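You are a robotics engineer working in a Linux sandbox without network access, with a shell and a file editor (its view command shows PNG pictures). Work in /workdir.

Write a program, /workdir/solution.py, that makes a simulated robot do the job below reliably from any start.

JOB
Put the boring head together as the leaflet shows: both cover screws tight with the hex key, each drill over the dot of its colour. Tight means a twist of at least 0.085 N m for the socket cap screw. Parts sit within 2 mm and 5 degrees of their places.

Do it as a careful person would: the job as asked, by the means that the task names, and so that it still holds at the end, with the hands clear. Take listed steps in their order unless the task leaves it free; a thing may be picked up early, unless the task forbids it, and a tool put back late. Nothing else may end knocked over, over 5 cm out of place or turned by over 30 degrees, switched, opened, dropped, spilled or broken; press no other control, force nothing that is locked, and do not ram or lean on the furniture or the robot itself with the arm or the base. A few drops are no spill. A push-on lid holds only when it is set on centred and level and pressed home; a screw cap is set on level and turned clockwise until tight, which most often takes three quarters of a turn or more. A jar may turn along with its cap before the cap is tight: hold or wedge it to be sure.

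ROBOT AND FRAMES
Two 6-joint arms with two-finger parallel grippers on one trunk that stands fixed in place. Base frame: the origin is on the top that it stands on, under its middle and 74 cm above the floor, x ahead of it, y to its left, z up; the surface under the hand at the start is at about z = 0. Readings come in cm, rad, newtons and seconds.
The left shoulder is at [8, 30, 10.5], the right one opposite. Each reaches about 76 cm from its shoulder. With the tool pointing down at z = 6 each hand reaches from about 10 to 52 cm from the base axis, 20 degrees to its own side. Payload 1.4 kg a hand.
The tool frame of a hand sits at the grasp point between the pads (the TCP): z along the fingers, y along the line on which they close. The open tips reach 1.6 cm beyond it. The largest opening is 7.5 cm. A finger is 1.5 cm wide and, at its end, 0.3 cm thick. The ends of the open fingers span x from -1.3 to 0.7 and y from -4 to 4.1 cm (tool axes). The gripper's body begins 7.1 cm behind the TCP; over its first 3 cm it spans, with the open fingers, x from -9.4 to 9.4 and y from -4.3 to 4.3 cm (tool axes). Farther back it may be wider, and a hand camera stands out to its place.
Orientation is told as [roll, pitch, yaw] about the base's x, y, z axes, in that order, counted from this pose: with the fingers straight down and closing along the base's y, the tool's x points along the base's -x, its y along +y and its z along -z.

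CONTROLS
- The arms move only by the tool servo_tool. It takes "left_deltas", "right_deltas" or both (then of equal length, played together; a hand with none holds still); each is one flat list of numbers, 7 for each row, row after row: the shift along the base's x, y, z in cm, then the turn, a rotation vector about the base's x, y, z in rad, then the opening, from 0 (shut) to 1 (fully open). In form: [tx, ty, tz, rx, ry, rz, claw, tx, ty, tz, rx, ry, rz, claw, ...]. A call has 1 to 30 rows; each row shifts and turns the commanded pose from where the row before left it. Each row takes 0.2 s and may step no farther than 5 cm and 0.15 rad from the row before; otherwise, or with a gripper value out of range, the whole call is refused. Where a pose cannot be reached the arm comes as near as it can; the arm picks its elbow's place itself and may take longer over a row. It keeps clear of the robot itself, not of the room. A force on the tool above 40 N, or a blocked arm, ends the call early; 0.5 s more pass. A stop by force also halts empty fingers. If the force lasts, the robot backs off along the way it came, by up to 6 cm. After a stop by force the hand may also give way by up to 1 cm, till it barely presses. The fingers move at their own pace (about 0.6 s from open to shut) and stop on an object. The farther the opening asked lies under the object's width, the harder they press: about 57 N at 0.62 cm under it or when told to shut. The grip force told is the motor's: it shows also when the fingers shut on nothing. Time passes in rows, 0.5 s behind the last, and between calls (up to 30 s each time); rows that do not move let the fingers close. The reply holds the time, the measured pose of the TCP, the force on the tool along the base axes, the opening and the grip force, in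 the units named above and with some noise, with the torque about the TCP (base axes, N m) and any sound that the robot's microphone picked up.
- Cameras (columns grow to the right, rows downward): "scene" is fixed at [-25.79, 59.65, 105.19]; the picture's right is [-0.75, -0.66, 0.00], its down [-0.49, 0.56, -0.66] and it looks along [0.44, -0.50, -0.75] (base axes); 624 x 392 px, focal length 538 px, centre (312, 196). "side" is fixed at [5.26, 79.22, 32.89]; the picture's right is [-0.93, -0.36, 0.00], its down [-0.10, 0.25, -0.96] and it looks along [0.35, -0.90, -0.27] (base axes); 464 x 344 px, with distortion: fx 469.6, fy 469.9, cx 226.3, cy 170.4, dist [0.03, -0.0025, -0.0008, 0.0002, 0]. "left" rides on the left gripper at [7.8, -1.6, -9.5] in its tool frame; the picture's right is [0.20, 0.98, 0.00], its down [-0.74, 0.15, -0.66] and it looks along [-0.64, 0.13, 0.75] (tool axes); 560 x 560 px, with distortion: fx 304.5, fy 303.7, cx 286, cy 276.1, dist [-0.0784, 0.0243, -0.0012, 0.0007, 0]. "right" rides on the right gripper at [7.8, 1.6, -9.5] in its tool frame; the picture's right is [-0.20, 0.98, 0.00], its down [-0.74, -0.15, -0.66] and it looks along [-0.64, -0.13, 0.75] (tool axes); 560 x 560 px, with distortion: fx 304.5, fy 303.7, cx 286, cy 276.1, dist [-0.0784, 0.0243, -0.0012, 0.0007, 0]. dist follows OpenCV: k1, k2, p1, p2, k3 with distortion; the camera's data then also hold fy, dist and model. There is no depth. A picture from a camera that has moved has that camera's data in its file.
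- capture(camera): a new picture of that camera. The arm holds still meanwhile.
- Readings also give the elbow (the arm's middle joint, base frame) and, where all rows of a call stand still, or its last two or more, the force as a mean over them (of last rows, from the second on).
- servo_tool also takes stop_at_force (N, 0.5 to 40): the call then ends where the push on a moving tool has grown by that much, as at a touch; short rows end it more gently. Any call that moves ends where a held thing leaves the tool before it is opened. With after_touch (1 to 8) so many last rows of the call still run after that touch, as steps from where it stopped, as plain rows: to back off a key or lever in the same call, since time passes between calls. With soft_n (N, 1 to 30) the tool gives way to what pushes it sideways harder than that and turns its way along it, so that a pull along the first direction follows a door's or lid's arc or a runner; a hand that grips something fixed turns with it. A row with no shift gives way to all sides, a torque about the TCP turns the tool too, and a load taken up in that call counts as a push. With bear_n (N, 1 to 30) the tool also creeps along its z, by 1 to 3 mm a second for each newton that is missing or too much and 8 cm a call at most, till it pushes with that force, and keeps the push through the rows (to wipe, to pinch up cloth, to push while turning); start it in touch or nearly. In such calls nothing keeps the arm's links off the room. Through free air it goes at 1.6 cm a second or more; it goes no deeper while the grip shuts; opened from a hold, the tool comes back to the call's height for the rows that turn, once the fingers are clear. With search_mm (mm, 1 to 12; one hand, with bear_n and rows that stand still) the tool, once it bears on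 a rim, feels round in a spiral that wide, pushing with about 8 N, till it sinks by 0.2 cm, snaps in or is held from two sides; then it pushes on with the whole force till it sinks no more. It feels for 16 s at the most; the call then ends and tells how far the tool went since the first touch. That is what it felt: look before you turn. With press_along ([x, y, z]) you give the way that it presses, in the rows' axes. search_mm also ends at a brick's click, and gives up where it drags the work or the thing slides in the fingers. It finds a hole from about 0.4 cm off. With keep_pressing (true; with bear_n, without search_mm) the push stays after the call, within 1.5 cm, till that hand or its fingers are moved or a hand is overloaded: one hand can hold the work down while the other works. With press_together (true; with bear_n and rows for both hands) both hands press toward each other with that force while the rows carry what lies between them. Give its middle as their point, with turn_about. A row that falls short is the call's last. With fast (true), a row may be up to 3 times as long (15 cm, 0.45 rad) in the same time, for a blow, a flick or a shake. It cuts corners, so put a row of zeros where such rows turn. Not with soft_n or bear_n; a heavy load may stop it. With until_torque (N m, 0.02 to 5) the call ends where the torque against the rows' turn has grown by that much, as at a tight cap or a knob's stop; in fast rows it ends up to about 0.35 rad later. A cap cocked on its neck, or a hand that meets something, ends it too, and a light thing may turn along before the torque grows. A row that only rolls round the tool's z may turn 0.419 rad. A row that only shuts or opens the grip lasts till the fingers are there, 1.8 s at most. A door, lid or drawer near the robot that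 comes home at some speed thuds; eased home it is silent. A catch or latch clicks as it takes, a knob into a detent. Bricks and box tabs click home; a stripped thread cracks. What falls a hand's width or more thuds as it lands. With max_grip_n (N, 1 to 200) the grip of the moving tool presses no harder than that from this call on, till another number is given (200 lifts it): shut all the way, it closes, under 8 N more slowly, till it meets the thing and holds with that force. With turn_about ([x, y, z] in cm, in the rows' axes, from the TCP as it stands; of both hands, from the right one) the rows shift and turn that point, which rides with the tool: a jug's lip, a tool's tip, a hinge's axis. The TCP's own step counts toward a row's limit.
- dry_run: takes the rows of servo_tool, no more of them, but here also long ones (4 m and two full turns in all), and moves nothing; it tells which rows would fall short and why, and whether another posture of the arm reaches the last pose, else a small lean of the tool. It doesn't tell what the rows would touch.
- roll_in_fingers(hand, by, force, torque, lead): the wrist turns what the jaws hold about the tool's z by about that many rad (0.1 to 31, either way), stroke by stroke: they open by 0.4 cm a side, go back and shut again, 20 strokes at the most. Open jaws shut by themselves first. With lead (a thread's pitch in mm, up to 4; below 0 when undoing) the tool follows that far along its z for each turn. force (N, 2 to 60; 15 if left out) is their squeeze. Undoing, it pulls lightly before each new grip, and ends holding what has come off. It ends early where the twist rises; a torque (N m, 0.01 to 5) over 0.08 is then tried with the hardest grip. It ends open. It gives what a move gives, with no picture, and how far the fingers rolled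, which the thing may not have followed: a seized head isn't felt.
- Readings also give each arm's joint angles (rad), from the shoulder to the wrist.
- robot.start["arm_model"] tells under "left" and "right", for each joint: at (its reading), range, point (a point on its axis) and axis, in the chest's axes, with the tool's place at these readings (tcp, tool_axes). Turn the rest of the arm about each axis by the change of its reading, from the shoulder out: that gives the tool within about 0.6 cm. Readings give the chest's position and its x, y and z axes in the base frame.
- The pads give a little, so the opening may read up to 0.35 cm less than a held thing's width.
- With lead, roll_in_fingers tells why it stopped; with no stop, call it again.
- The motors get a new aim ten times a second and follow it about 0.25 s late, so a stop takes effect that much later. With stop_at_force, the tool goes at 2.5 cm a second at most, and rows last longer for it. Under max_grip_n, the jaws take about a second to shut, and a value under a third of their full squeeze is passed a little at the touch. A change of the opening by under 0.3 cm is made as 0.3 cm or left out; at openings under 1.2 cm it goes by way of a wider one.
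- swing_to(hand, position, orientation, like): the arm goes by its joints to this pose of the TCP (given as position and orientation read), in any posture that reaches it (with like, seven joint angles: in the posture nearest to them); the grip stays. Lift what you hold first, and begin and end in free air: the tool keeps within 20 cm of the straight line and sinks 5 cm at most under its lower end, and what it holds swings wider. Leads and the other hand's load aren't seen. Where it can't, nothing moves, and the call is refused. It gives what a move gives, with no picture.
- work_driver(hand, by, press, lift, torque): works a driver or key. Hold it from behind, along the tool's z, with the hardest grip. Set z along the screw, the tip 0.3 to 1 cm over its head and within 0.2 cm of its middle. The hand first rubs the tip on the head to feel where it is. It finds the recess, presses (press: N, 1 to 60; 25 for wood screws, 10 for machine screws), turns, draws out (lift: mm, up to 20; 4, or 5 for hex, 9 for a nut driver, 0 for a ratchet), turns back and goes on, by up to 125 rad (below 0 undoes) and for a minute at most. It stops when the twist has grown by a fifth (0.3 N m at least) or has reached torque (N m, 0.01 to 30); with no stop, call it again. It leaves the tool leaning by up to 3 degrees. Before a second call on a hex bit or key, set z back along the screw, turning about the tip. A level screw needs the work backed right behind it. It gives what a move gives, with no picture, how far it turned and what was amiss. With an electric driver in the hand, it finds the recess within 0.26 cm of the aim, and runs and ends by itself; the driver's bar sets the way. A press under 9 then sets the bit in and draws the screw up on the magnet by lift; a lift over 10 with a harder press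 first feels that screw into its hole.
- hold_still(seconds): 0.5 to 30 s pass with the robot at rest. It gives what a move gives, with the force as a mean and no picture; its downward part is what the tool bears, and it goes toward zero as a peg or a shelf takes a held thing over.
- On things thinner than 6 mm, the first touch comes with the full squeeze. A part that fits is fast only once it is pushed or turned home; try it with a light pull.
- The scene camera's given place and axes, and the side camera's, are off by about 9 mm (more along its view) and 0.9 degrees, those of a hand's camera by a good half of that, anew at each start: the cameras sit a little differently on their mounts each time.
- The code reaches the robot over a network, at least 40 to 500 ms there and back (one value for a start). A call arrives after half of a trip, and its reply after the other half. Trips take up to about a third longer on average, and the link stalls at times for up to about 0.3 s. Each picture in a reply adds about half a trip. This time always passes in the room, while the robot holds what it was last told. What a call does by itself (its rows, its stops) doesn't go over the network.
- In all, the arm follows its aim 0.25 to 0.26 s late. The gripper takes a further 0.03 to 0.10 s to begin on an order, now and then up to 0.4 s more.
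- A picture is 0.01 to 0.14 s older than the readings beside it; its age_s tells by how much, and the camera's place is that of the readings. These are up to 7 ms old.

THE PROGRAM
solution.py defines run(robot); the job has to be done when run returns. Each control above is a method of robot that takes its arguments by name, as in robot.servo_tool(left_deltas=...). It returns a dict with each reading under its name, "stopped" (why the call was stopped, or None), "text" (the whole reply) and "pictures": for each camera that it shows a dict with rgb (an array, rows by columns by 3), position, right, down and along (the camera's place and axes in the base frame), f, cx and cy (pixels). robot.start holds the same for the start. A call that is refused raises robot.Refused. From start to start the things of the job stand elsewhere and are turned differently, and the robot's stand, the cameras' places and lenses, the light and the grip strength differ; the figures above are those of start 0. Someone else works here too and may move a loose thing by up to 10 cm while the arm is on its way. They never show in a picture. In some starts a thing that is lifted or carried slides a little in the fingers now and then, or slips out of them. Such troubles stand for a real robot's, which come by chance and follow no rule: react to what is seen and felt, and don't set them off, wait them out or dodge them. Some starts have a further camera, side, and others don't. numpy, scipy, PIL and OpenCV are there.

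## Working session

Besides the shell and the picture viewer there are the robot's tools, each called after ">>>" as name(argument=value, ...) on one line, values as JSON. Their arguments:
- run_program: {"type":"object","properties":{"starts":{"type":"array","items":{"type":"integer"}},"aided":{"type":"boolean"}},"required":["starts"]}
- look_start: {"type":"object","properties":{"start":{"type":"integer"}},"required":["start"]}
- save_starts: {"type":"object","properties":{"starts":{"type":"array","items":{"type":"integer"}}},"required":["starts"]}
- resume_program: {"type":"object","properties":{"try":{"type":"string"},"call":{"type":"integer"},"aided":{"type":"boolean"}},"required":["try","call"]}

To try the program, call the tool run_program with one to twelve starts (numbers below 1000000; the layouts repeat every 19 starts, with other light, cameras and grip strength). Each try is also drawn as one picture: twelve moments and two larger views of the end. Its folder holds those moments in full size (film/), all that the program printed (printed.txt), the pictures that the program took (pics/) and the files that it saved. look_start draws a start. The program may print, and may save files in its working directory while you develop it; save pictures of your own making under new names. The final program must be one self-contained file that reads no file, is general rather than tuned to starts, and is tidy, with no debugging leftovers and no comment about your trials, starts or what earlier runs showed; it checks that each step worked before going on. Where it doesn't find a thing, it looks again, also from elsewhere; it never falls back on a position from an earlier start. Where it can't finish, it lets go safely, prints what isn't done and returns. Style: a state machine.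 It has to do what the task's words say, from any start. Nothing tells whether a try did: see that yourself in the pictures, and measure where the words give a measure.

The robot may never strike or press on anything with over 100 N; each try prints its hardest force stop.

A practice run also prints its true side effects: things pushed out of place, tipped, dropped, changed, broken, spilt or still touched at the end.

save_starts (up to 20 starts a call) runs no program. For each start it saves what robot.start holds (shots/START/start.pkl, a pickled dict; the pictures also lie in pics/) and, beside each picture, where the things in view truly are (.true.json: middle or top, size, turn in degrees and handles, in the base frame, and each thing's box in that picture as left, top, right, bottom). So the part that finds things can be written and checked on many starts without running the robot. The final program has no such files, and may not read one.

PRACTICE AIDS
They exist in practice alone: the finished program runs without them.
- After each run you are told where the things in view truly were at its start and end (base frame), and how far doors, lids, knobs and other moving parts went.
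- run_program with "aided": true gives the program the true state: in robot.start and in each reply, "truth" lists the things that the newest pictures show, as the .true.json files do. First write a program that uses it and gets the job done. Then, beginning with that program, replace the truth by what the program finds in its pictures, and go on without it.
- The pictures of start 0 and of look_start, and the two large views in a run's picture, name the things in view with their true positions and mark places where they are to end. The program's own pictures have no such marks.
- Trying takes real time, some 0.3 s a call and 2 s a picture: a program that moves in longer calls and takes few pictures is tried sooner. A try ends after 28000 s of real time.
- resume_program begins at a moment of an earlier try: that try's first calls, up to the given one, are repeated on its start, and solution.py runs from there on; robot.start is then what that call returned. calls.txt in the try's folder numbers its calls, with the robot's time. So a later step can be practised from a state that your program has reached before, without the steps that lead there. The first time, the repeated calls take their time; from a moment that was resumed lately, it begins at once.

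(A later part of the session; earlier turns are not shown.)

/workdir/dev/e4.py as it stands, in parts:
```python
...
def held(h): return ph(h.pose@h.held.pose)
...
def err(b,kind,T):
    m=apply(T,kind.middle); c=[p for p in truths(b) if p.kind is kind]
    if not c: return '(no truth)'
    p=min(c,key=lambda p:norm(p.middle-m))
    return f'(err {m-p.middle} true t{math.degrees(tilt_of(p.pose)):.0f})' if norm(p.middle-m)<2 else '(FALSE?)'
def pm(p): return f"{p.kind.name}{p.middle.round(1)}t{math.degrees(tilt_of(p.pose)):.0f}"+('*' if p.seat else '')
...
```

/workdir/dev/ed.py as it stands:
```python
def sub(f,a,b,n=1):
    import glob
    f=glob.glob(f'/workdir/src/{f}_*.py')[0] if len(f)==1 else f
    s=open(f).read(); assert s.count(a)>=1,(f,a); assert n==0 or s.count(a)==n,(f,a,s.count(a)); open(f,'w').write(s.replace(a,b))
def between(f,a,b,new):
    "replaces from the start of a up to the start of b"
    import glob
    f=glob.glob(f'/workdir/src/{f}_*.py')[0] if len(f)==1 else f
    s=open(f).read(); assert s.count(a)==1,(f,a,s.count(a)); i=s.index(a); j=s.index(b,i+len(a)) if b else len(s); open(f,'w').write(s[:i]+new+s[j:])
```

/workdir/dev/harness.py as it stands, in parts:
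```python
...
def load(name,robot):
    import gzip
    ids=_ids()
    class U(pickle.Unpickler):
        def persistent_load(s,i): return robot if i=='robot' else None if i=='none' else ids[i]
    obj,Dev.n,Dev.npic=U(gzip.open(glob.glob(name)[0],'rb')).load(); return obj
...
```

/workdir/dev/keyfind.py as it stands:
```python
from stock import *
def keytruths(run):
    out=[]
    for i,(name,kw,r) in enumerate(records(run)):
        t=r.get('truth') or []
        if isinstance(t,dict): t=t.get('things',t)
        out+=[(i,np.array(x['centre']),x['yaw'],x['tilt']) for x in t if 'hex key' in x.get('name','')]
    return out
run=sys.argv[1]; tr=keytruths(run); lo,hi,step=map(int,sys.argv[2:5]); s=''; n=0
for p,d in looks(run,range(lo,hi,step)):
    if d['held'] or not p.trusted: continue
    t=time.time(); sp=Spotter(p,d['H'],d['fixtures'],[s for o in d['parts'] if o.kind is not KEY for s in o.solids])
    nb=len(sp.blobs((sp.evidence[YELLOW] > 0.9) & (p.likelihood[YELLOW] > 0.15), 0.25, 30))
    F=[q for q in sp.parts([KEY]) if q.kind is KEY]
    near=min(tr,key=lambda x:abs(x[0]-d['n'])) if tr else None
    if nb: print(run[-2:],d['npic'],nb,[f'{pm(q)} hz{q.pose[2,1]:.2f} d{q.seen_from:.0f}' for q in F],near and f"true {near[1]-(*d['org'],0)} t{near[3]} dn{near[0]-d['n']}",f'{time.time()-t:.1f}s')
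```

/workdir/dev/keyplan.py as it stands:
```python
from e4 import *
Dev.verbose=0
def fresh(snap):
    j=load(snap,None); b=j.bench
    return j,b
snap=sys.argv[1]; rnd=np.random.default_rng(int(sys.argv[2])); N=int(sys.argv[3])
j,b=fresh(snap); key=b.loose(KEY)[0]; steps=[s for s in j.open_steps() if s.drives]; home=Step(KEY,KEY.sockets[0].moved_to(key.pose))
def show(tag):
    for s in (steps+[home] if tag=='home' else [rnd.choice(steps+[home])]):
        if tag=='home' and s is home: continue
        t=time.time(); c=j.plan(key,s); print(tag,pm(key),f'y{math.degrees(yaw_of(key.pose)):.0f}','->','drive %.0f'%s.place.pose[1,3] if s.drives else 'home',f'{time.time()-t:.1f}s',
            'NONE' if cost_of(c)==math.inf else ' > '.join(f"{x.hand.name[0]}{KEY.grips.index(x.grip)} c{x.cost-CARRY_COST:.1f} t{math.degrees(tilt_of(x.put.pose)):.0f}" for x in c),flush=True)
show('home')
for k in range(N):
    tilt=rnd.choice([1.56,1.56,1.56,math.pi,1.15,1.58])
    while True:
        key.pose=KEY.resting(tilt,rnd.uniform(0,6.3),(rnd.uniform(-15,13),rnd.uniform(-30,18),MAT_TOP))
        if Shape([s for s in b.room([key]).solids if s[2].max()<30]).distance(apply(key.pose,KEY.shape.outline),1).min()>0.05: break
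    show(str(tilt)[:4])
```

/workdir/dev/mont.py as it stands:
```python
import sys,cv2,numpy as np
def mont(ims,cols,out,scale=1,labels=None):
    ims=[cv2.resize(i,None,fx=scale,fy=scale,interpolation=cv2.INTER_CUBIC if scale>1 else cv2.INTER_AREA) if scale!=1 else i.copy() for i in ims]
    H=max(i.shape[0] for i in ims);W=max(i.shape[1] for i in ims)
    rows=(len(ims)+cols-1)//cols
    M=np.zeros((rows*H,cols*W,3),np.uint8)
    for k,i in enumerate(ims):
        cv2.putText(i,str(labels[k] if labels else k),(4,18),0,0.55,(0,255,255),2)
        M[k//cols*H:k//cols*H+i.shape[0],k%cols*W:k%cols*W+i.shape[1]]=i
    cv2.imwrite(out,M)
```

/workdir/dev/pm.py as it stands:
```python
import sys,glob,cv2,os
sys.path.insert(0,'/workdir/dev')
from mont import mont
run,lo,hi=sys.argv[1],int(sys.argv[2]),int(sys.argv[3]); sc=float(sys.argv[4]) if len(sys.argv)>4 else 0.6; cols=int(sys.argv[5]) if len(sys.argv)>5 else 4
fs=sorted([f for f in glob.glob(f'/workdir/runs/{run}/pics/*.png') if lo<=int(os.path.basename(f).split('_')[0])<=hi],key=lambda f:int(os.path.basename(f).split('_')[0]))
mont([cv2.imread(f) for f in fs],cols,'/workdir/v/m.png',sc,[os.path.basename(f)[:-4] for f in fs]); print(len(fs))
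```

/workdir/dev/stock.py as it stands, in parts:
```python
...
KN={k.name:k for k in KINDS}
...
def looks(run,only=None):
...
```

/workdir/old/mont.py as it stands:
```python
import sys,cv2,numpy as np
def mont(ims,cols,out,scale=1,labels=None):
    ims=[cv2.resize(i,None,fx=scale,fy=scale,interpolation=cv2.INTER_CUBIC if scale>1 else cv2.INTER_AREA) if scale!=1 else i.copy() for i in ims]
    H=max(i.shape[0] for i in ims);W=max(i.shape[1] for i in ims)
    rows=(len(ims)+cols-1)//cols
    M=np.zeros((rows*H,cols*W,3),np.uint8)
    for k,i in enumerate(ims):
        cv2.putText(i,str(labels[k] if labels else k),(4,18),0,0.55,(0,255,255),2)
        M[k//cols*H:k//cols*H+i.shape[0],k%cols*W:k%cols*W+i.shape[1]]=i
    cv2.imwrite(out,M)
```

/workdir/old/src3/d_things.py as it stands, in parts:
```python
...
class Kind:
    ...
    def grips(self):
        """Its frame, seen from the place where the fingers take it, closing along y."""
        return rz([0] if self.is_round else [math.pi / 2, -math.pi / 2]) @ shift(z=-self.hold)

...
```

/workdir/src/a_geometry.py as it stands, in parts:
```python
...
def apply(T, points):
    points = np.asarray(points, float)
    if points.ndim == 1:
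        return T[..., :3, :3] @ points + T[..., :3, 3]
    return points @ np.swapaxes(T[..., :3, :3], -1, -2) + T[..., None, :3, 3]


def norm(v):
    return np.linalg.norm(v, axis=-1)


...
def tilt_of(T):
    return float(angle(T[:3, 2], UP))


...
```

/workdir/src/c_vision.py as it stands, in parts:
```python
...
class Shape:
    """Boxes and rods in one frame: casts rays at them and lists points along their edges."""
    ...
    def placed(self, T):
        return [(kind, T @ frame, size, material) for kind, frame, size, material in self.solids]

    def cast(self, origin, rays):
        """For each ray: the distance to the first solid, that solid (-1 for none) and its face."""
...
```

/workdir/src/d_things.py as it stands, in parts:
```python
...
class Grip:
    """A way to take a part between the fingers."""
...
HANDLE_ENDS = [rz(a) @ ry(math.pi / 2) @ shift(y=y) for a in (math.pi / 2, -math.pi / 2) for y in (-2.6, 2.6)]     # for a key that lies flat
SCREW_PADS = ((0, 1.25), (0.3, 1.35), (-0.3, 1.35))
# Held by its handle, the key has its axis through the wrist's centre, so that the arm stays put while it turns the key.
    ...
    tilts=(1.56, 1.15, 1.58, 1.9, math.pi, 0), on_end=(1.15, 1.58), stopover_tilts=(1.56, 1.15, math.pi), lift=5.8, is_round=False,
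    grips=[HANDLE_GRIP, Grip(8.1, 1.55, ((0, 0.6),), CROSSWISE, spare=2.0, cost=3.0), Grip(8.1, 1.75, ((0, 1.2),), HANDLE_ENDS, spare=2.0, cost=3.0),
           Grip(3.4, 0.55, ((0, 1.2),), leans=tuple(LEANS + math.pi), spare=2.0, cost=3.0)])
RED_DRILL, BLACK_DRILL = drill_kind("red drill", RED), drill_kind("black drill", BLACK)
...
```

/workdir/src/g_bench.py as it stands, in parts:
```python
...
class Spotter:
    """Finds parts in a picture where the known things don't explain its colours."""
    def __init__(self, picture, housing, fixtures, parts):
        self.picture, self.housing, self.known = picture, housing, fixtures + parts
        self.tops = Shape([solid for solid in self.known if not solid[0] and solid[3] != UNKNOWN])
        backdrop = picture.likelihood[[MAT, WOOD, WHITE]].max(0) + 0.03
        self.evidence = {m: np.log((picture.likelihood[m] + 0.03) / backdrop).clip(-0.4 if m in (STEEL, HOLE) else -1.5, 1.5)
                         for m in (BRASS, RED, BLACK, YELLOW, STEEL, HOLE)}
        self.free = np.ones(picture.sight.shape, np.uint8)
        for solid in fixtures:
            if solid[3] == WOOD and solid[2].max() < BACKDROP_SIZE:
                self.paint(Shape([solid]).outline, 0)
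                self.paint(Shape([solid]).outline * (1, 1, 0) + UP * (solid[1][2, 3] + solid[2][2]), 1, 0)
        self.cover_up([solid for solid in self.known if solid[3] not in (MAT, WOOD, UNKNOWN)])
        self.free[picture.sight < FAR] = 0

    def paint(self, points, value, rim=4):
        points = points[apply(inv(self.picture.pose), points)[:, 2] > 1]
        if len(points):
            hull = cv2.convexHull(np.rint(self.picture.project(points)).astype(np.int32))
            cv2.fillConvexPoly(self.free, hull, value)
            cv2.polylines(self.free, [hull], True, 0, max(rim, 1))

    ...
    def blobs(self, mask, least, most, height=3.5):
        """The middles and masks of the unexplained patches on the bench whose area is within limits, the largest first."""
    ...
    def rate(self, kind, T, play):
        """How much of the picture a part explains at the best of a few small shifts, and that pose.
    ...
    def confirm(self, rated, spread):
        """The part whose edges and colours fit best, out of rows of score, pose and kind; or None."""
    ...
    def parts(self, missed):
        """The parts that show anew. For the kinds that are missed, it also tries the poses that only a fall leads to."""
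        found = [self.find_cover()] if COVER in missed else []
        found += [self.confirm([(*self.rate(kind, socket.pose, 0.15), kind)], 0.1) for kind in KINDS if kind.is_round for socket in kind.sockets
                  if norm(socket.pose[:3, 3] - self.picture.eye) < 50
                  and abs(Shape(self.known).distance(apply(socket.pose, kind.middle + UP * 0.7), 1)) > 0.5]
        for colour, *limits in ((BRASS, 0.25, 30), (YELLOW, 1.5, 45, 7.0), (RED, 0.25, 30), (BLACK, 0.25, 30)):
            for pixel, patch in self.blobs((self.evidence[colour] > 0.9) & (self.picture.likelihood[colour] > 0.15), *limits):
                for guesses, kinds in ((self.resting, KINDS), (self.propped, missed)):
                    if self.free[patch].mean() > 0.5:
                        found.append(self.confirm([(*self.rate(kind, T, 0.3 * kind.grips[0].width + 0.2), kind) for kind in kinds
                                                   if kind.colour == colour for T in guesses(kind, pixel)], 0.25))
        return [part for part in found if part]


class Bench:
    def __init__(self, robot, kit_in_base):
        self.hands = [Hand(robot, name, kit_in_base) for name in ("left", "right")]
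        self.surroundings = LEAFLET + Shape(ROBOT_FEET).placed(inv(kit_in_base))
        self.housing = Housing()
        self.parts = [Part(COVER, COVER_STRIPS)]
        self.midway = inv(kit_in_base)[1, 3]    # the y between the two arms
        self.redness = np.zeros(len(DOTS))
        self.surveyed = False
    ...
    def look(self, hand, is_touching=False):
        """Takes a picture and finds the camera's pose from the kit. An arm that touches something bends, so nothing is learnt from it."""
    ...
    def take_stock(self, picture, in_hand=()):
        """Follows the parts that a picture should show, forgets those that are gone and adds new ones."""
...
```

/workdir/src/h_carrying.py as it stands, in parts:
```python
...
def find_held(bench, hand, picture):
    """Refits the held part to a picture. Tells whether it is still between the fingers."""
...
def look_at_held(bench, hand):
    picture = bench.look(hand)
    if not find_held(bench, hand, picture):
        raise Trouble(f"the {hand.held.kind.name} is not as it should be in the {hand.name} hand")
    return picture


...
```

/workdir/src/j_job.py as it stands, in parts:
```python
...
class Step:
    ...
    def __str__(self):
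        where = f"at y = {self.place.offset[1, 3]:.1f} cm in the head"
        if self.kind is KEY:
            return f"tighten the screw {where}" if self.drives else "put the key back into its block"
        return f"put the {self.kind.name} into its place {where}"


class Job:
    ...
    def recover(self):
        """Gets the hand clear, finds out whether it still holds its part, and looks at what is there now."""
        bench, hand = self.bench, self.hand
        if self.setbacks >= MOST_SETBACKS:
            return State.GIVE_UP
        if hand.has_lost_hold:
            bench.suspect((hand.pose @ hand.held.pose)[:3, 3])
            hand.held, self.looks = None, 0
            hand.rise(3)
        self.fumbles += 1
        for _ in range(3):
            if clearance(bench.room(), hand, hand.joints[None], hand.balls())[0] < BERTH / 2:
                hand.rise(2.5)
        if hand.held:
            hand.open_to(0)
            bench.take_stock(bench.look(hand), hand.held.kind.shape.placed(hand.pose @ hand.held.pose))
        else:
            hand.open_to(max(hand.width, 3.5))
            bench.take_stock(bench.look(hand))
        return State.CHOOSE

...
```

```bash
cd /workdir/dev; f(){ grep -v "touch \[\|   key key\|no kit fit\|TAKE\|RECOVER\|RELEASE" ../runs/037_start$1/log.txt | sed 's/  */ /g; s/\[ /[/g; s/put the key back into its block//; s/(no truth)//' | awk -v lo=$2 -v hi=$3 '{n=substr($1,2)+0} n>=lo&&n<=hi' | cut -c1-${4:-190} ; }; f 83 306 600; grep "touch \[" ../runs/037_start83/log.txt | tail -62 | head -24 | sed 's/  */ /g; s/\[ /[/g' | cut -c1-150
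```

```text
#306 p72 595s held True firm s0.81 n177 slid s0.81 [0. 0.01 0.01] [0.2 -0.3 -0.1] [-17.53 19.91 7.46] t89.6 h-0 
#309 p73 599s held True firm s0.78 n120 slid s0.78 [-0.01 -0.01 0. ] [0.1 -0.1 0.2] [-17.49 19.62 3.81] t89.4 h-0 
#313 p74 606s PLAN  | key[-12.9 19.5 1.6]t89 l g8.1 lean-90 c8.6 @[-12.97 23.71 1.13] t65.9 h-90 > r g8.1 lean23 c5.8 @[10.50 -27.00 1.10] t0.0 h0
#324 p77 637s held True firm s0.72 n261 slid s0.73 [-0.05 0. -0.05] [0.6 0.1 0.3] [-17.70 19.78 7.35] t91.0 h-2 
#327 p78 645s held True firm s0.76 n273 slid s0.76 [0.01 -0.01 0.01] [0.2 0. 0.3] [-12.81 23.66 7.07] t66.5 h-91 
#329 p79 648s held True firm s0.75 n288 slid s0.76 [-0.01 0. -0.02] [-0.1 -0.2 0.1] [-12.97 23.81 3.51] t65.9 h-90 
#333 p80 655s PLAN  | key[-12.8 19.8 2.9]t65 r g8.1 lean23 c5.2 @[10.50 -27.00 1.10] t0.0 h0
#346 p83 692s held True firm s0.84 n80 slid s0.83 [-0.09 -0. -0.04] [-0. -0.2 0. ] [-12.49 23.90 6.75] t64.2 h-91 
#348 p84 700s held True firm s0.84 n80 slid s0.84 [0. -0.01 0. ] [0. -0.1 0.1] [10.54 -27.03 6.86] t3.5 h151 
#350 p85 702s held True firm s0.84 n80 slid s0.84 [0. -0. 0.] [0. -0.1 0.1] [10.42 -27.01 6.19] t1.9 h155 
#360 p86 715s held True firm s0.83 n81 slid s0.83 [-0. -0.01 0.01] [0.2 -0.1 0.2] [9.54 -26.52 3.76] t0.8 h-80 
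#360 p86 715s ranged [-0.04 0.01 0.1 ] [0. 0.3 -0.2] s0.83 
#367 p87 724s held True firm s0.83 n78 slid s0.83 [-0. -0.01 0.01] [0.4 -0.1 0.3] [10.39 -26.73 3.81] t0.8 h-38 
#367 p87 724s ranged [-0.07 -0.01 0.04] [-0.1 0.5 -0.1] s0.83 
#373 p88 731s held True firm s0.83 n78 slid s0.84 [-0. -0.01 0.01] [0.4 -0.1 0.3] [10.56 -27.12 4.30] t0.2 h45 
#386 p89 747s held True firm s0.83 n93 slid s0.83 [-0. 0. 0.01] [0.3 -0.1 0.2] [10.40 -26.84 3.77] t0.3 h-44 
#386 p89 747s ranged [-0.05 -0.01 0.01] [-0.1 0.4 -0.1] s0.83 
#395 p90 758s held True firm s0.84 n113 slid s0.83 [-0. 0. 0.] [0.2 -0.1 0.1] [9.53 -26.48 3.84] t0.4 h-82 
#395 p90 758s ranged [-0.03 -0.02 -0.03] [-0.1 0.2 -0. ] s0.83 
#403 p91 768s held True firm s0.83 n113 slid s0.83 [0. -0. 0.] [0.2 -0.1 0.1] [10.58 -27.06 4.28] t0.2 h141 
#417 p92 786s held True firm s0.84 n116 slid s0.83 [0. -0. 0.] [0.1 -0.1 0.1] [10.39 -26.85 3.86] t0.7 h-69 
#417 p92 786s ranged [-0.02 -0. 0.03] [-0.1 0.2 0. ] s0.84 
#431 p93 803s held True firm s0.83 n116 slid s0.83 [-0. 0. 0.] [0.1 -0.1 0.1] [9.70 -26.56 3.89] t0.5 h-107 
#431 p93 803s ranged [-0.02 -0.02 -0.01] [-0.1 0.1 -0. ] s0.84 
#434 p94 807s held True firm s0.83 n94 slid s0.83 [0. 0. 0.] [0.1 -0.1 -0.1] [10.33 -26.88 4.30] t0.1 h-30 
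#447 p95 823s held True firm s0.83 n94 slid s0.83 [-0. 0. -0.] [0.1 -0.1 -0. ] [10.53 -26.83 3.81] t0.2 h125 
#447 p95 823s ranged [-0. -0. 0.02] [-0. 0. 0.] s0.84 
#453 p96 830s held True firm s0.84 n96 slid s0.84 [-0. 0. 0.] [0.1 -0.1 -0.1] [10.64 -27.21 4.33] t0.2 h130 
#458 p96 838s TROUBLE insert the key does not go in
#461 p97 840s PLAN  | held key r g8.1 lean24 c4.0 @[10.50 -27.00 1.10] t0.0 h0
#463 p98 844s held True firm s0.84 n95 slid s0.84 [0. 0.01 -0. ] [0.1 -0. -0. ] [10.58 -27.22 6.83] t0.6 h170 
#465 p99 846s held True firm s0.84 n96 slid s0.84 [0. -0. -0.] [0. -0.1 -0. ] [10.28 -26.99 6.26] t0.2 h42 
#473 p100 857s held True firm s0.84 n95 slid s0.83 [0. -0. -0.] [-0. -0. 0.1] [9.68 -26.31 3.87] t0.9 h-101 
#473 p100 857s ranged [-0.01 -0.01 -0.03] [-0.1 0. -0.1] s0.84 
#480 p101 866s held True firm s0.84 n95 slid s0.84 [0. -0. -0.] [0. -0. 0.] [10.53 -26.76 3.78] t0.8 h-95 
#480 p101 866s ranged [-0.01 0. 0.03] [0. 0. -0.] s0.84 
#487 p102 874s held True firm s0.84 n94 slid s0.84 [-0. -0. 0.] [0. -0. -0.] [10.51 -27.11 4.15] t0.2 h-179 
#500 p103 890s held True firm s0.84 n93 slid s0.83 [0. 0. -0.] [0. -0. 0.1] [10.41 -26.55 3.85] t0.9 h-89 
#500 p103 890s ranged [-0.01 -0. -0. ] [-0. 0. -0.1] s0.84 
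#509 p104 902s held True firm s0.83 n93 slid s0.83 [-0. 0. -0.] [0. -0. 0.] [9.63 -26.56 3.89] t0.6 h-53 
#509 p104 902s ranged [-0.01 -0.01 -0.03] [-0.1 0. -0. ] s0.83 
#517 p105 911s held True firm s0.83 n93 slid s0.84 [0. -0. -0.] [0. -0. -0.] [10.59 -27.01 4.19] t0.4 h-157 
#530 p106 928s held True firm s0.84 n93 slid s0.83 [0. 0. -0.] [0. -0. 0.] [10.33 -26.92 3.80] t0.6 h-94 
#530 p106 928s ranged [-0. 0. 0.04] [0. 0. 0.] s0.84 
#544 p107 945s held True firm s0.84 n91 slid s0.83 [-0. 0. 0.] [0. -0. 0.] [9.68 -26.50 3.87] t0.6 h-120 
#544 p107 945s ranged [-0. -0.01 -0.02] [-0.1 0. -0. ] s0.83 
#547 p108 949s held True firm s0.83 n78 slid s0.83 [0. -0. 0.] [0. -0. 0.] [10.24 -26.94 4.37] t0.2 h48 
#561 p109 966s held True firm s0.83 n78 slid s0.83 [0. -0. -0.] [0. -0. 0.1] [10.54 -26.37 3.87] t1.0 h-91 
#561 p109 966s ranged [-0. 0. 0.02] [0. 0. -0.] s0.83 
#567 p110 974s held True firm s0.83 n78 slid s0.83 [-0. -0. -0.] [0.1 -0. -0.1] [10.70 -27.18 4.25] t0.2 h-161 
#571 p110 980s TROUBLE insert the key does not go in
#574 p111 982s PLAN  | held key r g8.1 lean24 c4.6 @[-10.00 1.00 1.20] t0.0 h0
#576 p112 987s held True firm s0.81 n74 slid s0.82 [0.01 0.01 -0. ] [0.1 0.1 -0.2] [-10.25 0.79 6.93] t0.5 h71 
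#579 p113 990s held True firm s0.82 n76 slid s0.83 [0. 0. -0.01] [0.1 0.1 -0.1] [-9.86 1.11 4.41] t0.1 h137 
#457 p96 836s touch [10.64 -27.13 3.57] [10.52 -26.95 3.87] t1.0 h-80 F[-8. 2.7 -1.3] T[0.05 -0.05 0. ] w1.50
#468 p99 851s touch [9.65 -26.72 5.29] [9.60 -26.74 5.29] t0.3 h80 F[6.1 -2.5 1.9] T[0.05 0.06 0.01] w1.50
#469 p99 853s touch [9.65 -26.72 4.49] [9.59 -26.73 4.48] t0.3 h82 F[5.2 -2.7 1.1] T[0. 0.04 -0.02] w1.50
#470 p99 854s touch [9.65 -26.72 3.68] [9.67 -26.73 3.91] t0.3 h125 F[5.7 -2. 4.8] T[-0.17 0.06 0.02] w1.50
#471 p99 856s touch [9.65 -26.72 3.11] [9.66 -26.25 3.79] t1.1 h-109 F[2.1 -3.5 9.5] T[-0.27 0.04 0. ] w1.50
#472 p99 857s touch [9.65 -26.72 3.59] [9.68 -26.31 3.87] t0.9 h-103 F[-5.4 2.2 -0.9] T[0.06 -0.04 0.02] w1.50
#477 p100 863s touch [10.5 -27. 3.46] [10.50 -26.87 3.79] t0.3 h-93 F[4.1 -2.5 7.7] T[-0.23 0.08 -0.03] w1.50
#478 p100 864s touch [10.5 -27. 2.99] [10.51 -26.77 3.70] t0.9 h-104 F[2.1 -6.2 14.4] T[-0.44 0.06 -0.05] w1.50
#479 p100 866s touch [10.5 -27. 3.5] [10.54 -26.76 3.78] t0.8 h-97 F[-7. 0.6 0.9] T[-0.09 -0.07 -0.04] w1.50
#483 p101 870s touch [10.5 -27. 3.36] [10.44 -26.85 3.76] t0.5 h-109 F[3.8 -5. 10.2] T[-0.33 0. 0. ] w1.50
#484 p101 872s touch [10.5 -27. 2.96] [10.45 -26.75 3.69] t0.9 h-104 F[2.9 -6.4 15.2] T[-0.51 0.07 -0.07] w1.50
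#485 p101 873s touch [10.5 -27. 3.49] [10.45 -26.75 3.81] t0.8 h-88 F[-7.1 2. 0.8] T[-0.01 -0.07 -0.02] w1.50
#489 p102 878s touch [10.5 -27. 3.37] [10.40 -26.88 3.83] t0.4 h-110 F[4.3 -5.4 9.6] T[-0.36 0.06 -0.03] w1.50
#490 p102 879s touch [10.5 -27. 3.63] [10.39 -26.89 3.87] t0.5 h-83 F[-6.6 2.9 0. ] T[-0.05 -0.08 -0.02] w1.50
#492 p102 882s touch [10.48 -27.07 3.38] [10.37 -26.95 3.83] t0.4 h-98 F[4.7 -4.9 8.9] T[-0.28 0.05 -0.02] w1.50
#493 p102 883s touch [10.48 -27.07 3.03] [10.36 -26.87 3.75] t0.7 h-102 F[2.6 -5.8 13.4] T[-0.41 0.07 -0.06] w1.50
#494 p102 884s touch [10.48 -27.07 3.55] [10.39 -26.92 3.87] t0.5 h-85 F[-7.1 1.4 -1.4] T[0.03 -0.06 -0.02] w1.50
#497 p102 888s touch [10.56 -26.95 3.44] [10.49 -26.81 3.82] t0.4 h-117 F[3.4 -4.2 10.2] T[-0.29 0.1 -0.02] w1.50
#498 p102 889s touch [10.56 -26.95 3.02] [10.41 -26.51 3.76] t1.1 h-97 F[2.1 -4.6 12.5] T[-0.34 0.03 0.02] w1.50
#499 p102 890s touch [10.56 -26.95 3.56] [10.42 -26.55 3.85] t0.9 h-92 F[-7.5 1.2 0.7] T[0.04 -0.02 0.02] w1.50
#504 p103 896s touch [9.64 -26.74 5.18] [9.65 -26.73 5.34] t0.4 h17 F[1.3 -0.4 0.8] T[0.09 0.02 -0.01] w1.50
#505 p103 898s touch [9.64 -26.74 4.54] [9.62 -26.73 4.69] t0.4 h18 F[0.5 0.1 1.7] T[0.1 -0.01 -0.02] w1.50
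#506 p103 899s touch [9.64 -26.74 3.89] [9.55 -26.69 4.01] t0.4 h1 F[2.3 -0.7 1.2] T[0.06 0.03 0. ] w1.50
#507 p103 900s touch [9.64 -26.74 3.21] [9.62 -26.52 3.83] t0.6 h-61 F[3.6 -3.7 10.2] T[-0.28 0.05 0. ] w1.50
```

```bash
cd /workdir/dev; f(){ grep -v "touch \[\|   key key\|no kit fit\|TAKE\|RECOVER\|RELEASE\|held True\|ranged\|SEARCH" ../runs/037_start$1/log.txt | sed 's/  */ /g; s/\[ /[/g; s/put the key back into its block//; s/(no truth)//' | awk -v lo=$2 -v hi=$3 '{n=substr($1,2)+0} n>=lo&&n<=hi' | cut -c1-${4:-190} ; }; f 89 45 600; echo; f 82 45 600 150
```

```text
#47 p13 70s CHAOS [-3.37 -5.35 6.90] t0.4 h-12
#59 p16 86s stock -screw[5.8 20.3 1.8]t40
#130 p38 198s stock +screw[8. 9.4 1.3]t80(FALSE?)
#163 p48 256s stock +black drill[5.8 -9.9 3. ]t88(FALSE?)
#169 p50 263s stock -screw[8. 9.4 1.3]t80
#172 p51 266s stock -black drill[6.9 -10.1 2.9]t82
#197 p59 298s GIVE_UP
#316 p96 496s stock +screw[8.4 -7.9 1.3]t80(FALSE?)
#345 p105 544s GIVE_UP
#345 p105 544s FINISH

#63 p18 118s stock +key[10.5 -27. 5.6]t1
#63 p18 118s HOME 0 []
#63 p18 118s PLAN None | key[10.5 -27. 5.6]t1 r g8.2 lean-11 c1.2 @[10.52 -27.01 1.09] t0.5 h180
#75 p21 136s CHAOS [-13.07 -4.11 8.73] t0.4 h16
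#80 p22 141s stock +key[-15.8 -5.6 1.1]t92
#80 p22 141s PLAN  | key[-15.8 -5.6 1.1]t92 r g8.1 lean-90 c5.6 @[-12.97 -14.29 1.13] t65.9 h-90 > r g8.1 lean38 c4.8 @[10.50 -27.00 1.10] t0.0 h0
#98 p28 181s PLAN  | key[-12.9 -18.5 2.9]t65 r g8.1 lean38 c4.8 @[10.50 -27.00 1.10] t0.0 h0
#147 p37 252s HOME 1 []
#147 p37 252s PLAN  | key[10.4 -26.9 5.6]t3 r g8.2 lean-11 c0.7 @[10.55 -27.05 1.09] t2.8 h139
#159 p40 277s CHAOS [-8.88 -9.85 3.22] t0.1 h91
#164 p41 282s stock +key[-9.4 -9.5 1.7]t90
#164 p41 282s PLAN  | key[-9.4 -9.5 1.7]t90 l g8.1 lean-82 c9.2 @[-12.97 -15.29 1.13] t65.9 h-90 > r g8.1 lean38 c4.8 @[10.50 -27.00 1.10] t0.0 h0
#174 p43 314s TROUBLE take the fingers don't get down to the key
#178 p44 318s PLAN  | key[-9.4 -9.6 1.7]t90 r g3.4 lean-90 c4.6 @[-16.15 -22.58 1.62] t89.4 h45 > r g8.1 lean-15 c6.6 @[-12.97 -15.29 1.13] t65.9 h-90
#188 p46 348s !! servo_tool stopped in row 3 (right hand): the held thing left the tool; the commanded pose is now the measured one []
#188 p46 348s TROUBLE take the key slipped out of the right hand
#191 p47 351s stock +key[-10.9 -9.6 1.6]t90 +screw[-11.3 -10.2 1.3]t80(err [-0.02 -0.05 0.03] true t80) -screw[-7.6 -11.5 1.3]t80
#191 p47 351s PLAN  | key[-10.9 -9.6 1.6]t90 r g8.1 lean-82 c6.9 @[-15.87 -23.30 1.13] t65.9 h45 > r g8.1 lean-52 c6.4 @[10.50 -27.00 1.10] t0.0 h0
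#209 p53 388s PLAN  | key[-13. -20.5 3. ]t65 r g8.1 lean-52 c6.4 @[10.50 -27.00 1.10] t0.0 h0
#245 p60 443s HOME 2 []
#245 p60 443s PLAN  | key[10.6 -27.2 5.6]t4 r g8.2 lean-11 c2.2 @[10.46 -26.91 1.07] t3.6 h-65
#257 p63 461s CHAOS [-3.30 -15.85 5.03] t0.1 h123
#261 p64 464s stock +black drill[8.2 -8.7 1.4]t92(FALSE?)
#261 p64 464s PLAN  | held key r g8.2 lean-11 c0.8 @[10.50 -27.00 1.10] t0.0 h0
#263 p65 468s held False firm s0.12 n153 slid s0.16 [0. 0. 0.] [0. -0. -0.] [10.30 -25.26 7.04] t3.6 h-95 
#263 p65 468s TROUBLE bring the key is not as it should be in the right hand
#265 p66 470s PLAN  | held key r g8.2 lean-11 c0.0 @[-10.00 1.00 1.20] t0.0 h0
#267 p67 476s held False firm s0.13 n147 slid s0.33 [0. 0. 0.] [0. -0. -0.] [-9.26 -0.40 7.07] t2.8 h96 
#267 p67 476s TROUBLE bring the key is not as it should be in the right hand
#269 p68 478s stock untrusted
#269 p68 478s PLAN  | held key r g8.2 lean-11 c0.1 @[-10.00 1.00 1.20] t0.0 h0
#271 p69 480s housing [-0.71 0.9 ] -2.15 []
#271 p69 480s held False firm s0.14 n147 slid s0.32 [0. 0. 0.] [0. -0. -0.] [-10.35 0.68 6.79] t1.4 h40 
#271 p69 480s TROUBLE bring the key is not as it should be in the right hand
#273 p70 482s DUMP
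#286 p71 502s stock -screw[-1.2 -20.1 1.3]t80
#315 p80 581s stock +key[-0.8 -18.9 0.4]t26
#315 p80 581s PLAN  | black drill[-3. -23. 4.1]t0 r g4.4 lean0 c0.1 @[-9.97 -15.40 0.90] t0.0 h0
#334 p86 611s stock +key[-2.1 -18.4 6.7]t162 -key[-1.3 -19. 0.5]t19
#337 p87 618s stock +black drill[8.2 -3.3 1.4]t92(FALSE?) -key[-2.1 -18.4 6.7]t162
#346 p90 644s stock +key[-2.2 -19.3 5.8]t169 +screw[-1.5 -20.5 1.8]t27(err [-1.14 -0.77 0.37] true t87)
#346 p90 644s PLAN  | key[-2.2 -19.3 5.8]t169 r g3.4 lean-180 c3.8 @[-12.97 -23.40 9.90] t180.0 h-90 > r g3.4 lean120 c6.4 @[-16.15 -20.22 1.62] t89.4
#366 p96 688s stock +screw[-0.5 -19.8 1.3]t80(err [-0.05 0. 0.03] true t80) -screw[-1.3 -20.5 1.7]t36
#366 p96 688s PLAN  | key[-13.1 -23.4 5.3]t180 r g3.4 lean120 c7.1 @[-16.15 -20.22 1.62] t89.4 h-45 > r g8.1 lean-97 c10.6 @[-8.86 -23.40 1.13] t65.9 
#385 p102 731s PLAN  | key[-12.9 -23.5 1.6]t90 r g3.4 lean-90 c5.2 @[-16.15 -26.58 1.62] t89.4 h45 > r g8.1 lean-7 c7.9 @[-12.97 -19.29 1.13] t65.9 h-
#394 p104 761s !! servo_tool stopped in row 3 (right hand): the held thing left the tool; the commanded pose is now the measured one []
#394 p104 761s TROUBLE take the key slipped out of the right hand
#397 p105 764s stock +key[-13.6 -22.9 1.6]t89
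#397 p105 764s PLAN  | key[-13.6 -22.9 1.6]t89 r g3.4 lean-90 c4.9 @[-12.97 -27.90 1.62] t89.4 h90 > r g8.1 lean-82 c7.9 @[-12.97 -19.29 1.13] t65.9 h
#415 p111 803s PLAN  | key[-13. -23.5 1.6]t88 r g8.1 lean-82 c8.3 @[-12.97 -19.29 1.13] t65.9 h-90 > r g8.1 lean30 c6.2 @[10.50 -27.00 1.10] t0.0 h0
#434 p117 850s PLAN  | key[-12.8 -23.3 3. ]t65 r g8.1 lean45 c6.0 @[10.50 -27.00 1.10] t0.0 h0
#470 p124 911s HOME 3 []
#470 p124 911s FINISH
```

```bash
cd /workdir/dev; python pm.py 037_start89 0 100000 0.3 8 >/dev/null; ls ../runs/037_start89/pics | head -20 | tr '\n' ' '; cat > /tmp/a.py <<'E'
from stock import *
ims=[]
for p,d in looks(sys.argv[1],list(map(int,sys.argv[2:]))):
        im=cv2.resize(p.rgb.astype(np.uint8)[20:440,20:600,::-1],None,fx=0.66,fy=0.66,interpolation=cv2.INTER_AREA).copy()
        cv2.putText(im,f'{d["npic"]}',(5,20),0,0.6,(0,0,255),2); ims.append(im)
ims+=[ims[0]*0]*(-len(ims)%4)
cv2.imwrite('../v/m.png',np.vstack([np.hstack(ims[i:i+4]) for i in range(0,len(ims),4)]))
E
cp /tmp/a.py lm.py; python lm.py 037_start89 14 15 16 17 18 19 20 21
```

```text
000_left.json 000_left.png 000_right.json 000_right.png 000_scene.json 000_scene.png 000_side.json 000_side.png 006_right.json 006_right.png 012_left.json 012_left.png 015_left.json 015_left.png 020_left.json 020_left.png 024_left.json 024_left.png 028_left.json 028_left.png 
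```

View /workdir/v/m.png

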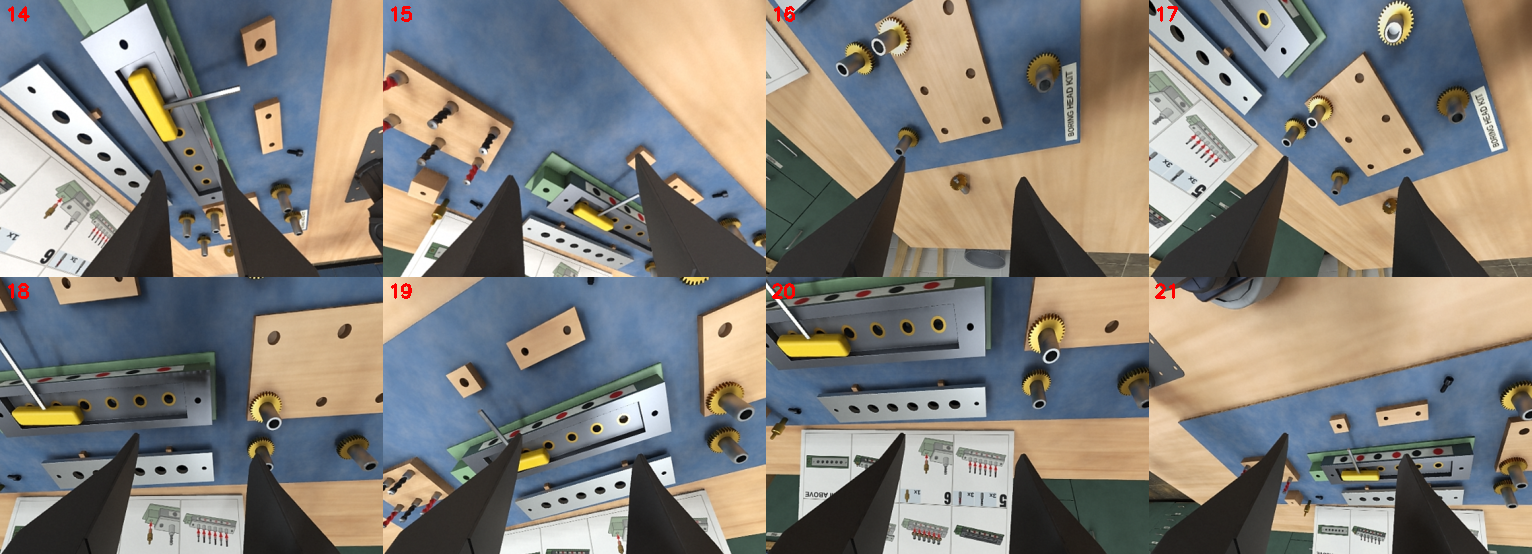

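```bash
cd /workdir/runs; for f in 0[23]*/log.txt; do grep -q CHAOS $f && continue; grep -B3 -A8 "TROUBLE.*slipped" $f | grep "TROUBLE.*slipped\|stock  *+" | sed "s/  */ /g; s/\[ /[/g; s/(err[^)]*)//g" | cut -c1-130 | sed "s|^|${f%/log.txt} |"; done | head -70; grep -h "slipped" 034*/printed.txt
```

```text
028_start5 #98 p25 130s TROUBLE bring the spindle slipped out of the left hand
028_start5 #121 p32 170s stock +black drill[10.6 -12.5 1.4]t92(FALSE?)
029_start46 #55 p15 88s TROUBLE take the spindle slipped out of the left hand
029_start46 #57 p16 89s stock +spindle[-8.3 15.3 3.5]t1 +screw[8.2 11.6 1.3]t80(FALSE?)
029_start47 #106 p27 176s TROUBLE bring the spindle slipped out of the left hand
029_start49 #324 p68 439s TROUBLE take the cover slipped out of the left hand
030_start51 #144 p34 224s TROUBLE recover the spindle slipped out of the left hand
030_start51 #147 p35 227s stock +spindle[8.6 30.6 3.5]t0
030_start55 #170 p39 236s TROUBLE take the spindle slipped out of the left hand
030_start55 #173 p40 238s stock +spindle[1.9 30.9 3.7]t1
030_start59 #185 p47 259s TROUBLE recover the spindle slipped out of the left hand
030_start59 #188 p48 261s stock +spindle[-5.5 14.6 2.4]t103
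030_start59 #1038 p207 1373s TROUBLE bring the red drill slipped out of the right hand
030_start59 #1041 p208 1375s stock +red drill[1. -24.4 5.3]t1
032_start72 #52 p14 81s TROUBLE bring the spindle slipped out of the left hand
032_start72 #58 p16 87s stock +spindle[-23.1 -9.5 1.5]t102 +screw[-22.5 1.2 0.4]t80 -screw[-17.5 -2.4 0.4]t80
032_start78 #67 p17 97s TROUBLE bring the spindle slipped out of the left hand
032_start78 #70 p18 99s stock +spindle[-6.3 4.3 2.5]t95
032_start78 #127 p29 169s TROUBLE bring the spindle slipped out of the left hand
032_start78 #130 p30 171s stock +spindle[12.2 15.7 2.4]t103
032_start78 #414 p93 602s TROUBLE take the cover slipped out of the left hand
032_start78 #417 p94 604s stock +cover[10.8 -0. 2.1]t1
033_start82 #287 p69 424s TROUBLE bring the screw slipped out of the left hand
033_start82 #290 p70 427s stock +screw[-11. 8.2 1.8]t40
033_start82 #296 p72 434s stock +screw[-11.1 7.3 1.9]t139 -screw[-11.1 8.4 1.8]t40
033_start89 #209 p46 238s TROUBLE bring the spindle slipped out of the left hand
033_start89 #212 p47 241s stock +spindle[8.3 30.5 3.5]t0
Setback: the key slipped out of the left hand.
```

```bash
cd /workdir/dev; cat > /tmp/a.py <<'E'
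from stock import *
for f in sorted(glob.glob('/workdir/runs/*/looks.pkl')):
    fh=open(f,'rb'); seen={}
    while True:
        try: d=pickle.load(fh)
        except EOFError: break
        except Exception as e: break
        if d['held']: continue
        for n,T,i,t in d['truth']:
            k=KN[n]; m=apply(T,k.middle)
            if k is not COVER and abs(m[0])<4.2 and -17<m[1]<14 and (tilt_of(T)>0.3 or abs(m[0])>0.8):
                seen.setdefault((n,tuple(m.round(0))),[]).append((d['npic'],round(math.degrees(tilt_of(T))),any(p[0]==n and norm(apply(p[1],k.middle)-m)<1 for p in d['parts'])))
    for k,v in seen.items(): print(f[14:-10],k[0],[float(x) for x in k[1]],len(v),v[0],sum(x[2] for x in v))
E
PYTHONPATH=$PYTHONPATH:. python /tmp/a.py
```

```text
037_start87 key [-2.0, -16.0, 4.0] 2 (51, 0, False) 0
```

```bash
cd /workdir/dev; cp -r ../src ../old/src_037; cat > /tmp/e.py <<'E'
from ed import *
between('g','''        backdrop = picture.likelihood[[MAT, WOOD, WHITE]]''','''        self.free = np.ones(picture.sight''','''        self.evidence = self.weigh([MAT, WOOD, WHITE])
''')
sub('g','''    def paint(self, points''','''    def weigh(self, backdrop):
        """How much each pixel speaks for each material of the parts, against those that may lie behind."""
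        likelihood = self.picture.likelihood
        behind = likelihood[backdrop].max(0) + 0.03
        return {m: np.log((likelihood[m] + 0.03) / behind).clip(-0.4 if m in (STEEL, HOLE) else -1.5, 1.5) for m in (BRASS, RED, BLACK, YELLOW, STEEL, HOLE)}

    def include_head(self):
        """From now on the bare faces of the head count as backdrop too. Tells which pixels show them."""
        picture, known, plain = self.picture, Shape(self.known), [MAT, WOOD, WHITE, STEEL, GREEN]
        rows, cols = self.free.shape
        rays = picture.rays(np.mgrid[1.5:rows:3, 1.5:cols:3][::-1].reshape(2, -1).T)
        materials = known.materials[known.cast(picture.eye, rays)[1]].reshape(len(np.arange(1.5, rows, 3)), -1)
        bare = cv2.erode(np.isin(materials, plain).astype(np.uint8), np.ones((3, 3)))
        was_free, self.evidence = self.free, self.weigh(plain)
        self.free = cv2.resize(bare, (cols, rows), interpolation=cv2.INTER_NEAREST) * (picture.sight >= FAR)
        return self.free > was_free

    def paint(self, points''')
between('g','''        for colour, *limits in (''','''class Bench:''','''        found += self.coloured(KINDS, missed, 0.9, self.free > 0)
        missed = [kind for kind in missed if kind is not COVER and not any(part and part.kind is kind for part in found)]
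        if missed:
            found += self.coloured(missed, missed, 0.6, self.include_head())
        return [part for part in found if part]

    def coloured(self, kinds, missed, least, region):
        """The parts that fit the patches of their colours which reach into a region."""
        for colour, *limits in ((BRASS, 0.25, 30), (YELLOW, 1.5, 45, 7.0), (RED, 0.25, 30), (BLACK, 0.25, 30)):
            for pixel, patch in self.blobs((self.evidence[colour] > least) & (self.picture.likelihood[colour] > 0.15), *limits):
                for guesses, tried in ((self.resting, kinds), (self.propped, missed)):
                    if self.free[patch].mean() > 0.5 and region[patch].mean() > 0.2:
                        yield self.confirm([(*self.rate(kind, T, 0.3 * kind.grips[0].width + 0.2), kind) for kind in tried
                                            if kind.colour == colour for T in guesses(kind, pixel)], 0.25)


''')
sub('d','Grip(8.1, 1.55, ((0, 0.6),), CROSSWISE, spare=2.0, cost=3.0)','Grip(8.1, 1.55, ((0, 0.6),), CROSSWISE, TIP_IN_SIGHT, spare=2.0, cost=3.0)')
sub('d','leans=tuple(LEANS + math.pi), spare=2.0, cost=3.0)','leans=tuple(LEANS + math.pi), spare=2.0, cost=7.0)')
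sub('d','''SCREW_PADS =''','''TIP_IN_SIGHT = tuple(LEANS[LEANS > 0.2])    # the leans at which the fingers don't hide the key's shaft from the camera
SCREW_PADS =''')
sub('j','''            bench.take_stock(bench.look(hand), hand.held.kind.shape.placed(hand.pose @ hand.held.pose))
''','''            picture = bench.look(hand)
            self.fumbles += not find_held(bench, hand, picture)
            bench.take_stock(picture, hand.held.kind.shape.placed(hand.pose @ hand.held.pose))
''')
E
PYTHONPATH=$PYTHONPATH:. python /tmp/e.py; python keyfind.py 037_start89 14 40 2 | cut -c1-90 & python keyplan.py ../runs/033_start82/s/430.pkl 0 16 | cut -c1-150; wait
```

```text
home key[ 10.4 -27.    5.6]t1 y3 -> drive -11 0.1s r0 c3.4 t0
home key[ 10.4 -27.    5.6]t1 y3 -> drive 11 13.4s r0 c6.0 t0 > l0 c2.6 t0
1.58 key[-13.9 -29.2   4.5]t91 y-173 -> drive 11 13.2s r1 c6.5 t0 > l0 c2.7 t0
1.56 key[-10.1  11.4   1.7]t89 y-97 -> home 12.8s r2 c8.3 t66 > r1 c8.1 t1
1.56 key[ 9.9 14.8  1.7]t89 y175 -> drive 11 13.0s l2 c7.5 t66 > r1 c5.9 t0 > l0 c2.7 t0
3.14 key[-6.  -1.5  5.4]t180 y26 -> drive 11 12.7s r3 c11.5 t89 > r2 c7.8 t66 > r1 c4.6 t0 > l0 c2.7 t0
3.14 key[  9.9 -19.1   5.4]t180 y-39 -> drive 11 12.4s r3 c9.1 t180 > r3 c11.8 t89 > r2 c7.8 t66 > r1 c4.6 t0 > l0 c2.7 t0
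1.15 key[8.3 7.8 3. ]t66 y120 -> drive 11 12.7s l1 c5.4 t66 > l1 c4.4 t0 > l0 c2.5 t0
1.56 key[-13.4 -13.9   1.7]t89 y-44 -> drive -11 12.5s r2 c10.1 t66 > r1 c4.6 t0 > r0 c2.5 t0
3.14 key[  7.3 -18.9   5.4]t180 y-17 -> drive -11 12.7s l3 c11.1 t89 > l2 c7.6 t66 > r1 c5.7 t0 > r0 c2.5 t0
1.15 key[ -9.4 -25.6   3. ]t66 y-124 -> drive -11 7.4s r1 c4.5 t0 > r0 c2.5 t0
3.14 key[12.9 15.5  5.4]t180 y44 -> drive 11 12.9s l3 c11.0 t180 > l3 c10.9 t89 > l2 c7.6 t66 > r1 c5.8 t0 > l0 c2.7 t0
1.56 key[11.  16.5  1.7]t89 y-97 -> drive 11 12.9s l2 c10.4 t66 > l1 c4.5 t0 > l0 c2.5 t0
1.58 key[12.5 15.9  4.5]t91 y42 -> drive -11 12.8s l2 c6.5 t66 > r1 c4.6 t0 > r0 c2.5 t0
1.56 key[-8.5  8.5  1.7]t89 y173 -> drive -11 13.0s l2 c7.6 t66 > r1 c5.8 t0 > r0 c2.5 t0
1.56 key[-14.2   4.5   1.7]t89 y-138 -> home 13.0s r2 c9.7 t66 > r1 c8.0 t1
1.56 key[ -7.8 -18.4   1.7]t89 y-157 -> drive -11 13.3s r2 c7.2 t66 > r1 c4.6 t0 > r0 c2.5 t0
1.56 key[-11.5 -16.2   1.7]t89 y82 -> home 12.7s r2 c8.0 t66 > r1 c8.0 t1
```

```bash
cd /workdir/dev; cat > headfind.py <<'E'
from stock import *
step=int(sys.argv[1]); ALL=[k for k in KINDS if k is not COVER]
for run in sys.argv[2:]:
    out=[];n=0;t=0
    for p,d in looks(run,range(3,400,step)):
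        if not p.trusted or d['held']: continue
        sp=Spotter(p,d['H'],d['fixtures'],[s for o in d['parts'] for s in o.solids]); sp.parts([])
        t0=time.time(); F=[q for q in sp.coloured(ALL,ALL,0.6,sp.include_head()) if q]; t+=time.time()-t0; n+=1
        out+=[f"p{d['npic']} {pm(q)} d{q.seen_from:.0f}" for q in F]
    print(run,n,f'{t/n:.1f}s',' | '.join(out),flush=True)
E
python headfind.py 5 037_start89 033_start82 033_start83 033_start84 > /tmp/k1.txt & python headfind.py 5 033_start85 033_start86 033_start87 033_start94  > /tmp/k2.txt; wait; cat /tmp/k1.txt /tmp/k2.txt | sed 's/  */ /g'
```

```text
037_start89 20 1.7s p8 screw[6.2 8.3 3. ]t85 d35 | p18 key[-3.1 -5.3 4.7]t97 d27 | p28 key[-3. -5.4 4.3]t95 d31 | p38 black drill[1. 3.5 4.4]t91 d25 | p53 key[-3. -5.5 4.1]t92 d19 | p68 key[ 0.2 -6.8 1.7]t89 d40 | p68 black drill[6.3 9.1 2.5]t88 d43 | p68 black drill[ 6.1 -6.4 3. ]t91 d44 | p78 screw[ 9.7 12.3 1.3]t80 d35 | p103 key[-3.2 -4.7 5. ]t98 d34
033_start82 22 0.5s 
033_start83 15 1.0s p8 black drill[0.6 0. 4.5]t99 d26 | p8 screw[8.2 8. 1.3]t80 d36 | p13 screw[ 1.2 -9.6 4.1]t15 d19
033_start84 14 1.1s 
033_start85 21 0.7s p13 screw[5.2 9.8 3. ]t91 d42
033_start86 18 0.6s 
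033_start87 19 0.7s p8 black drill[8. 3.7 1.4]t92 d35 | p8 screw[ 7.8 -4.5 1.7]t86 d32
033_start94 16 0.7s 
```

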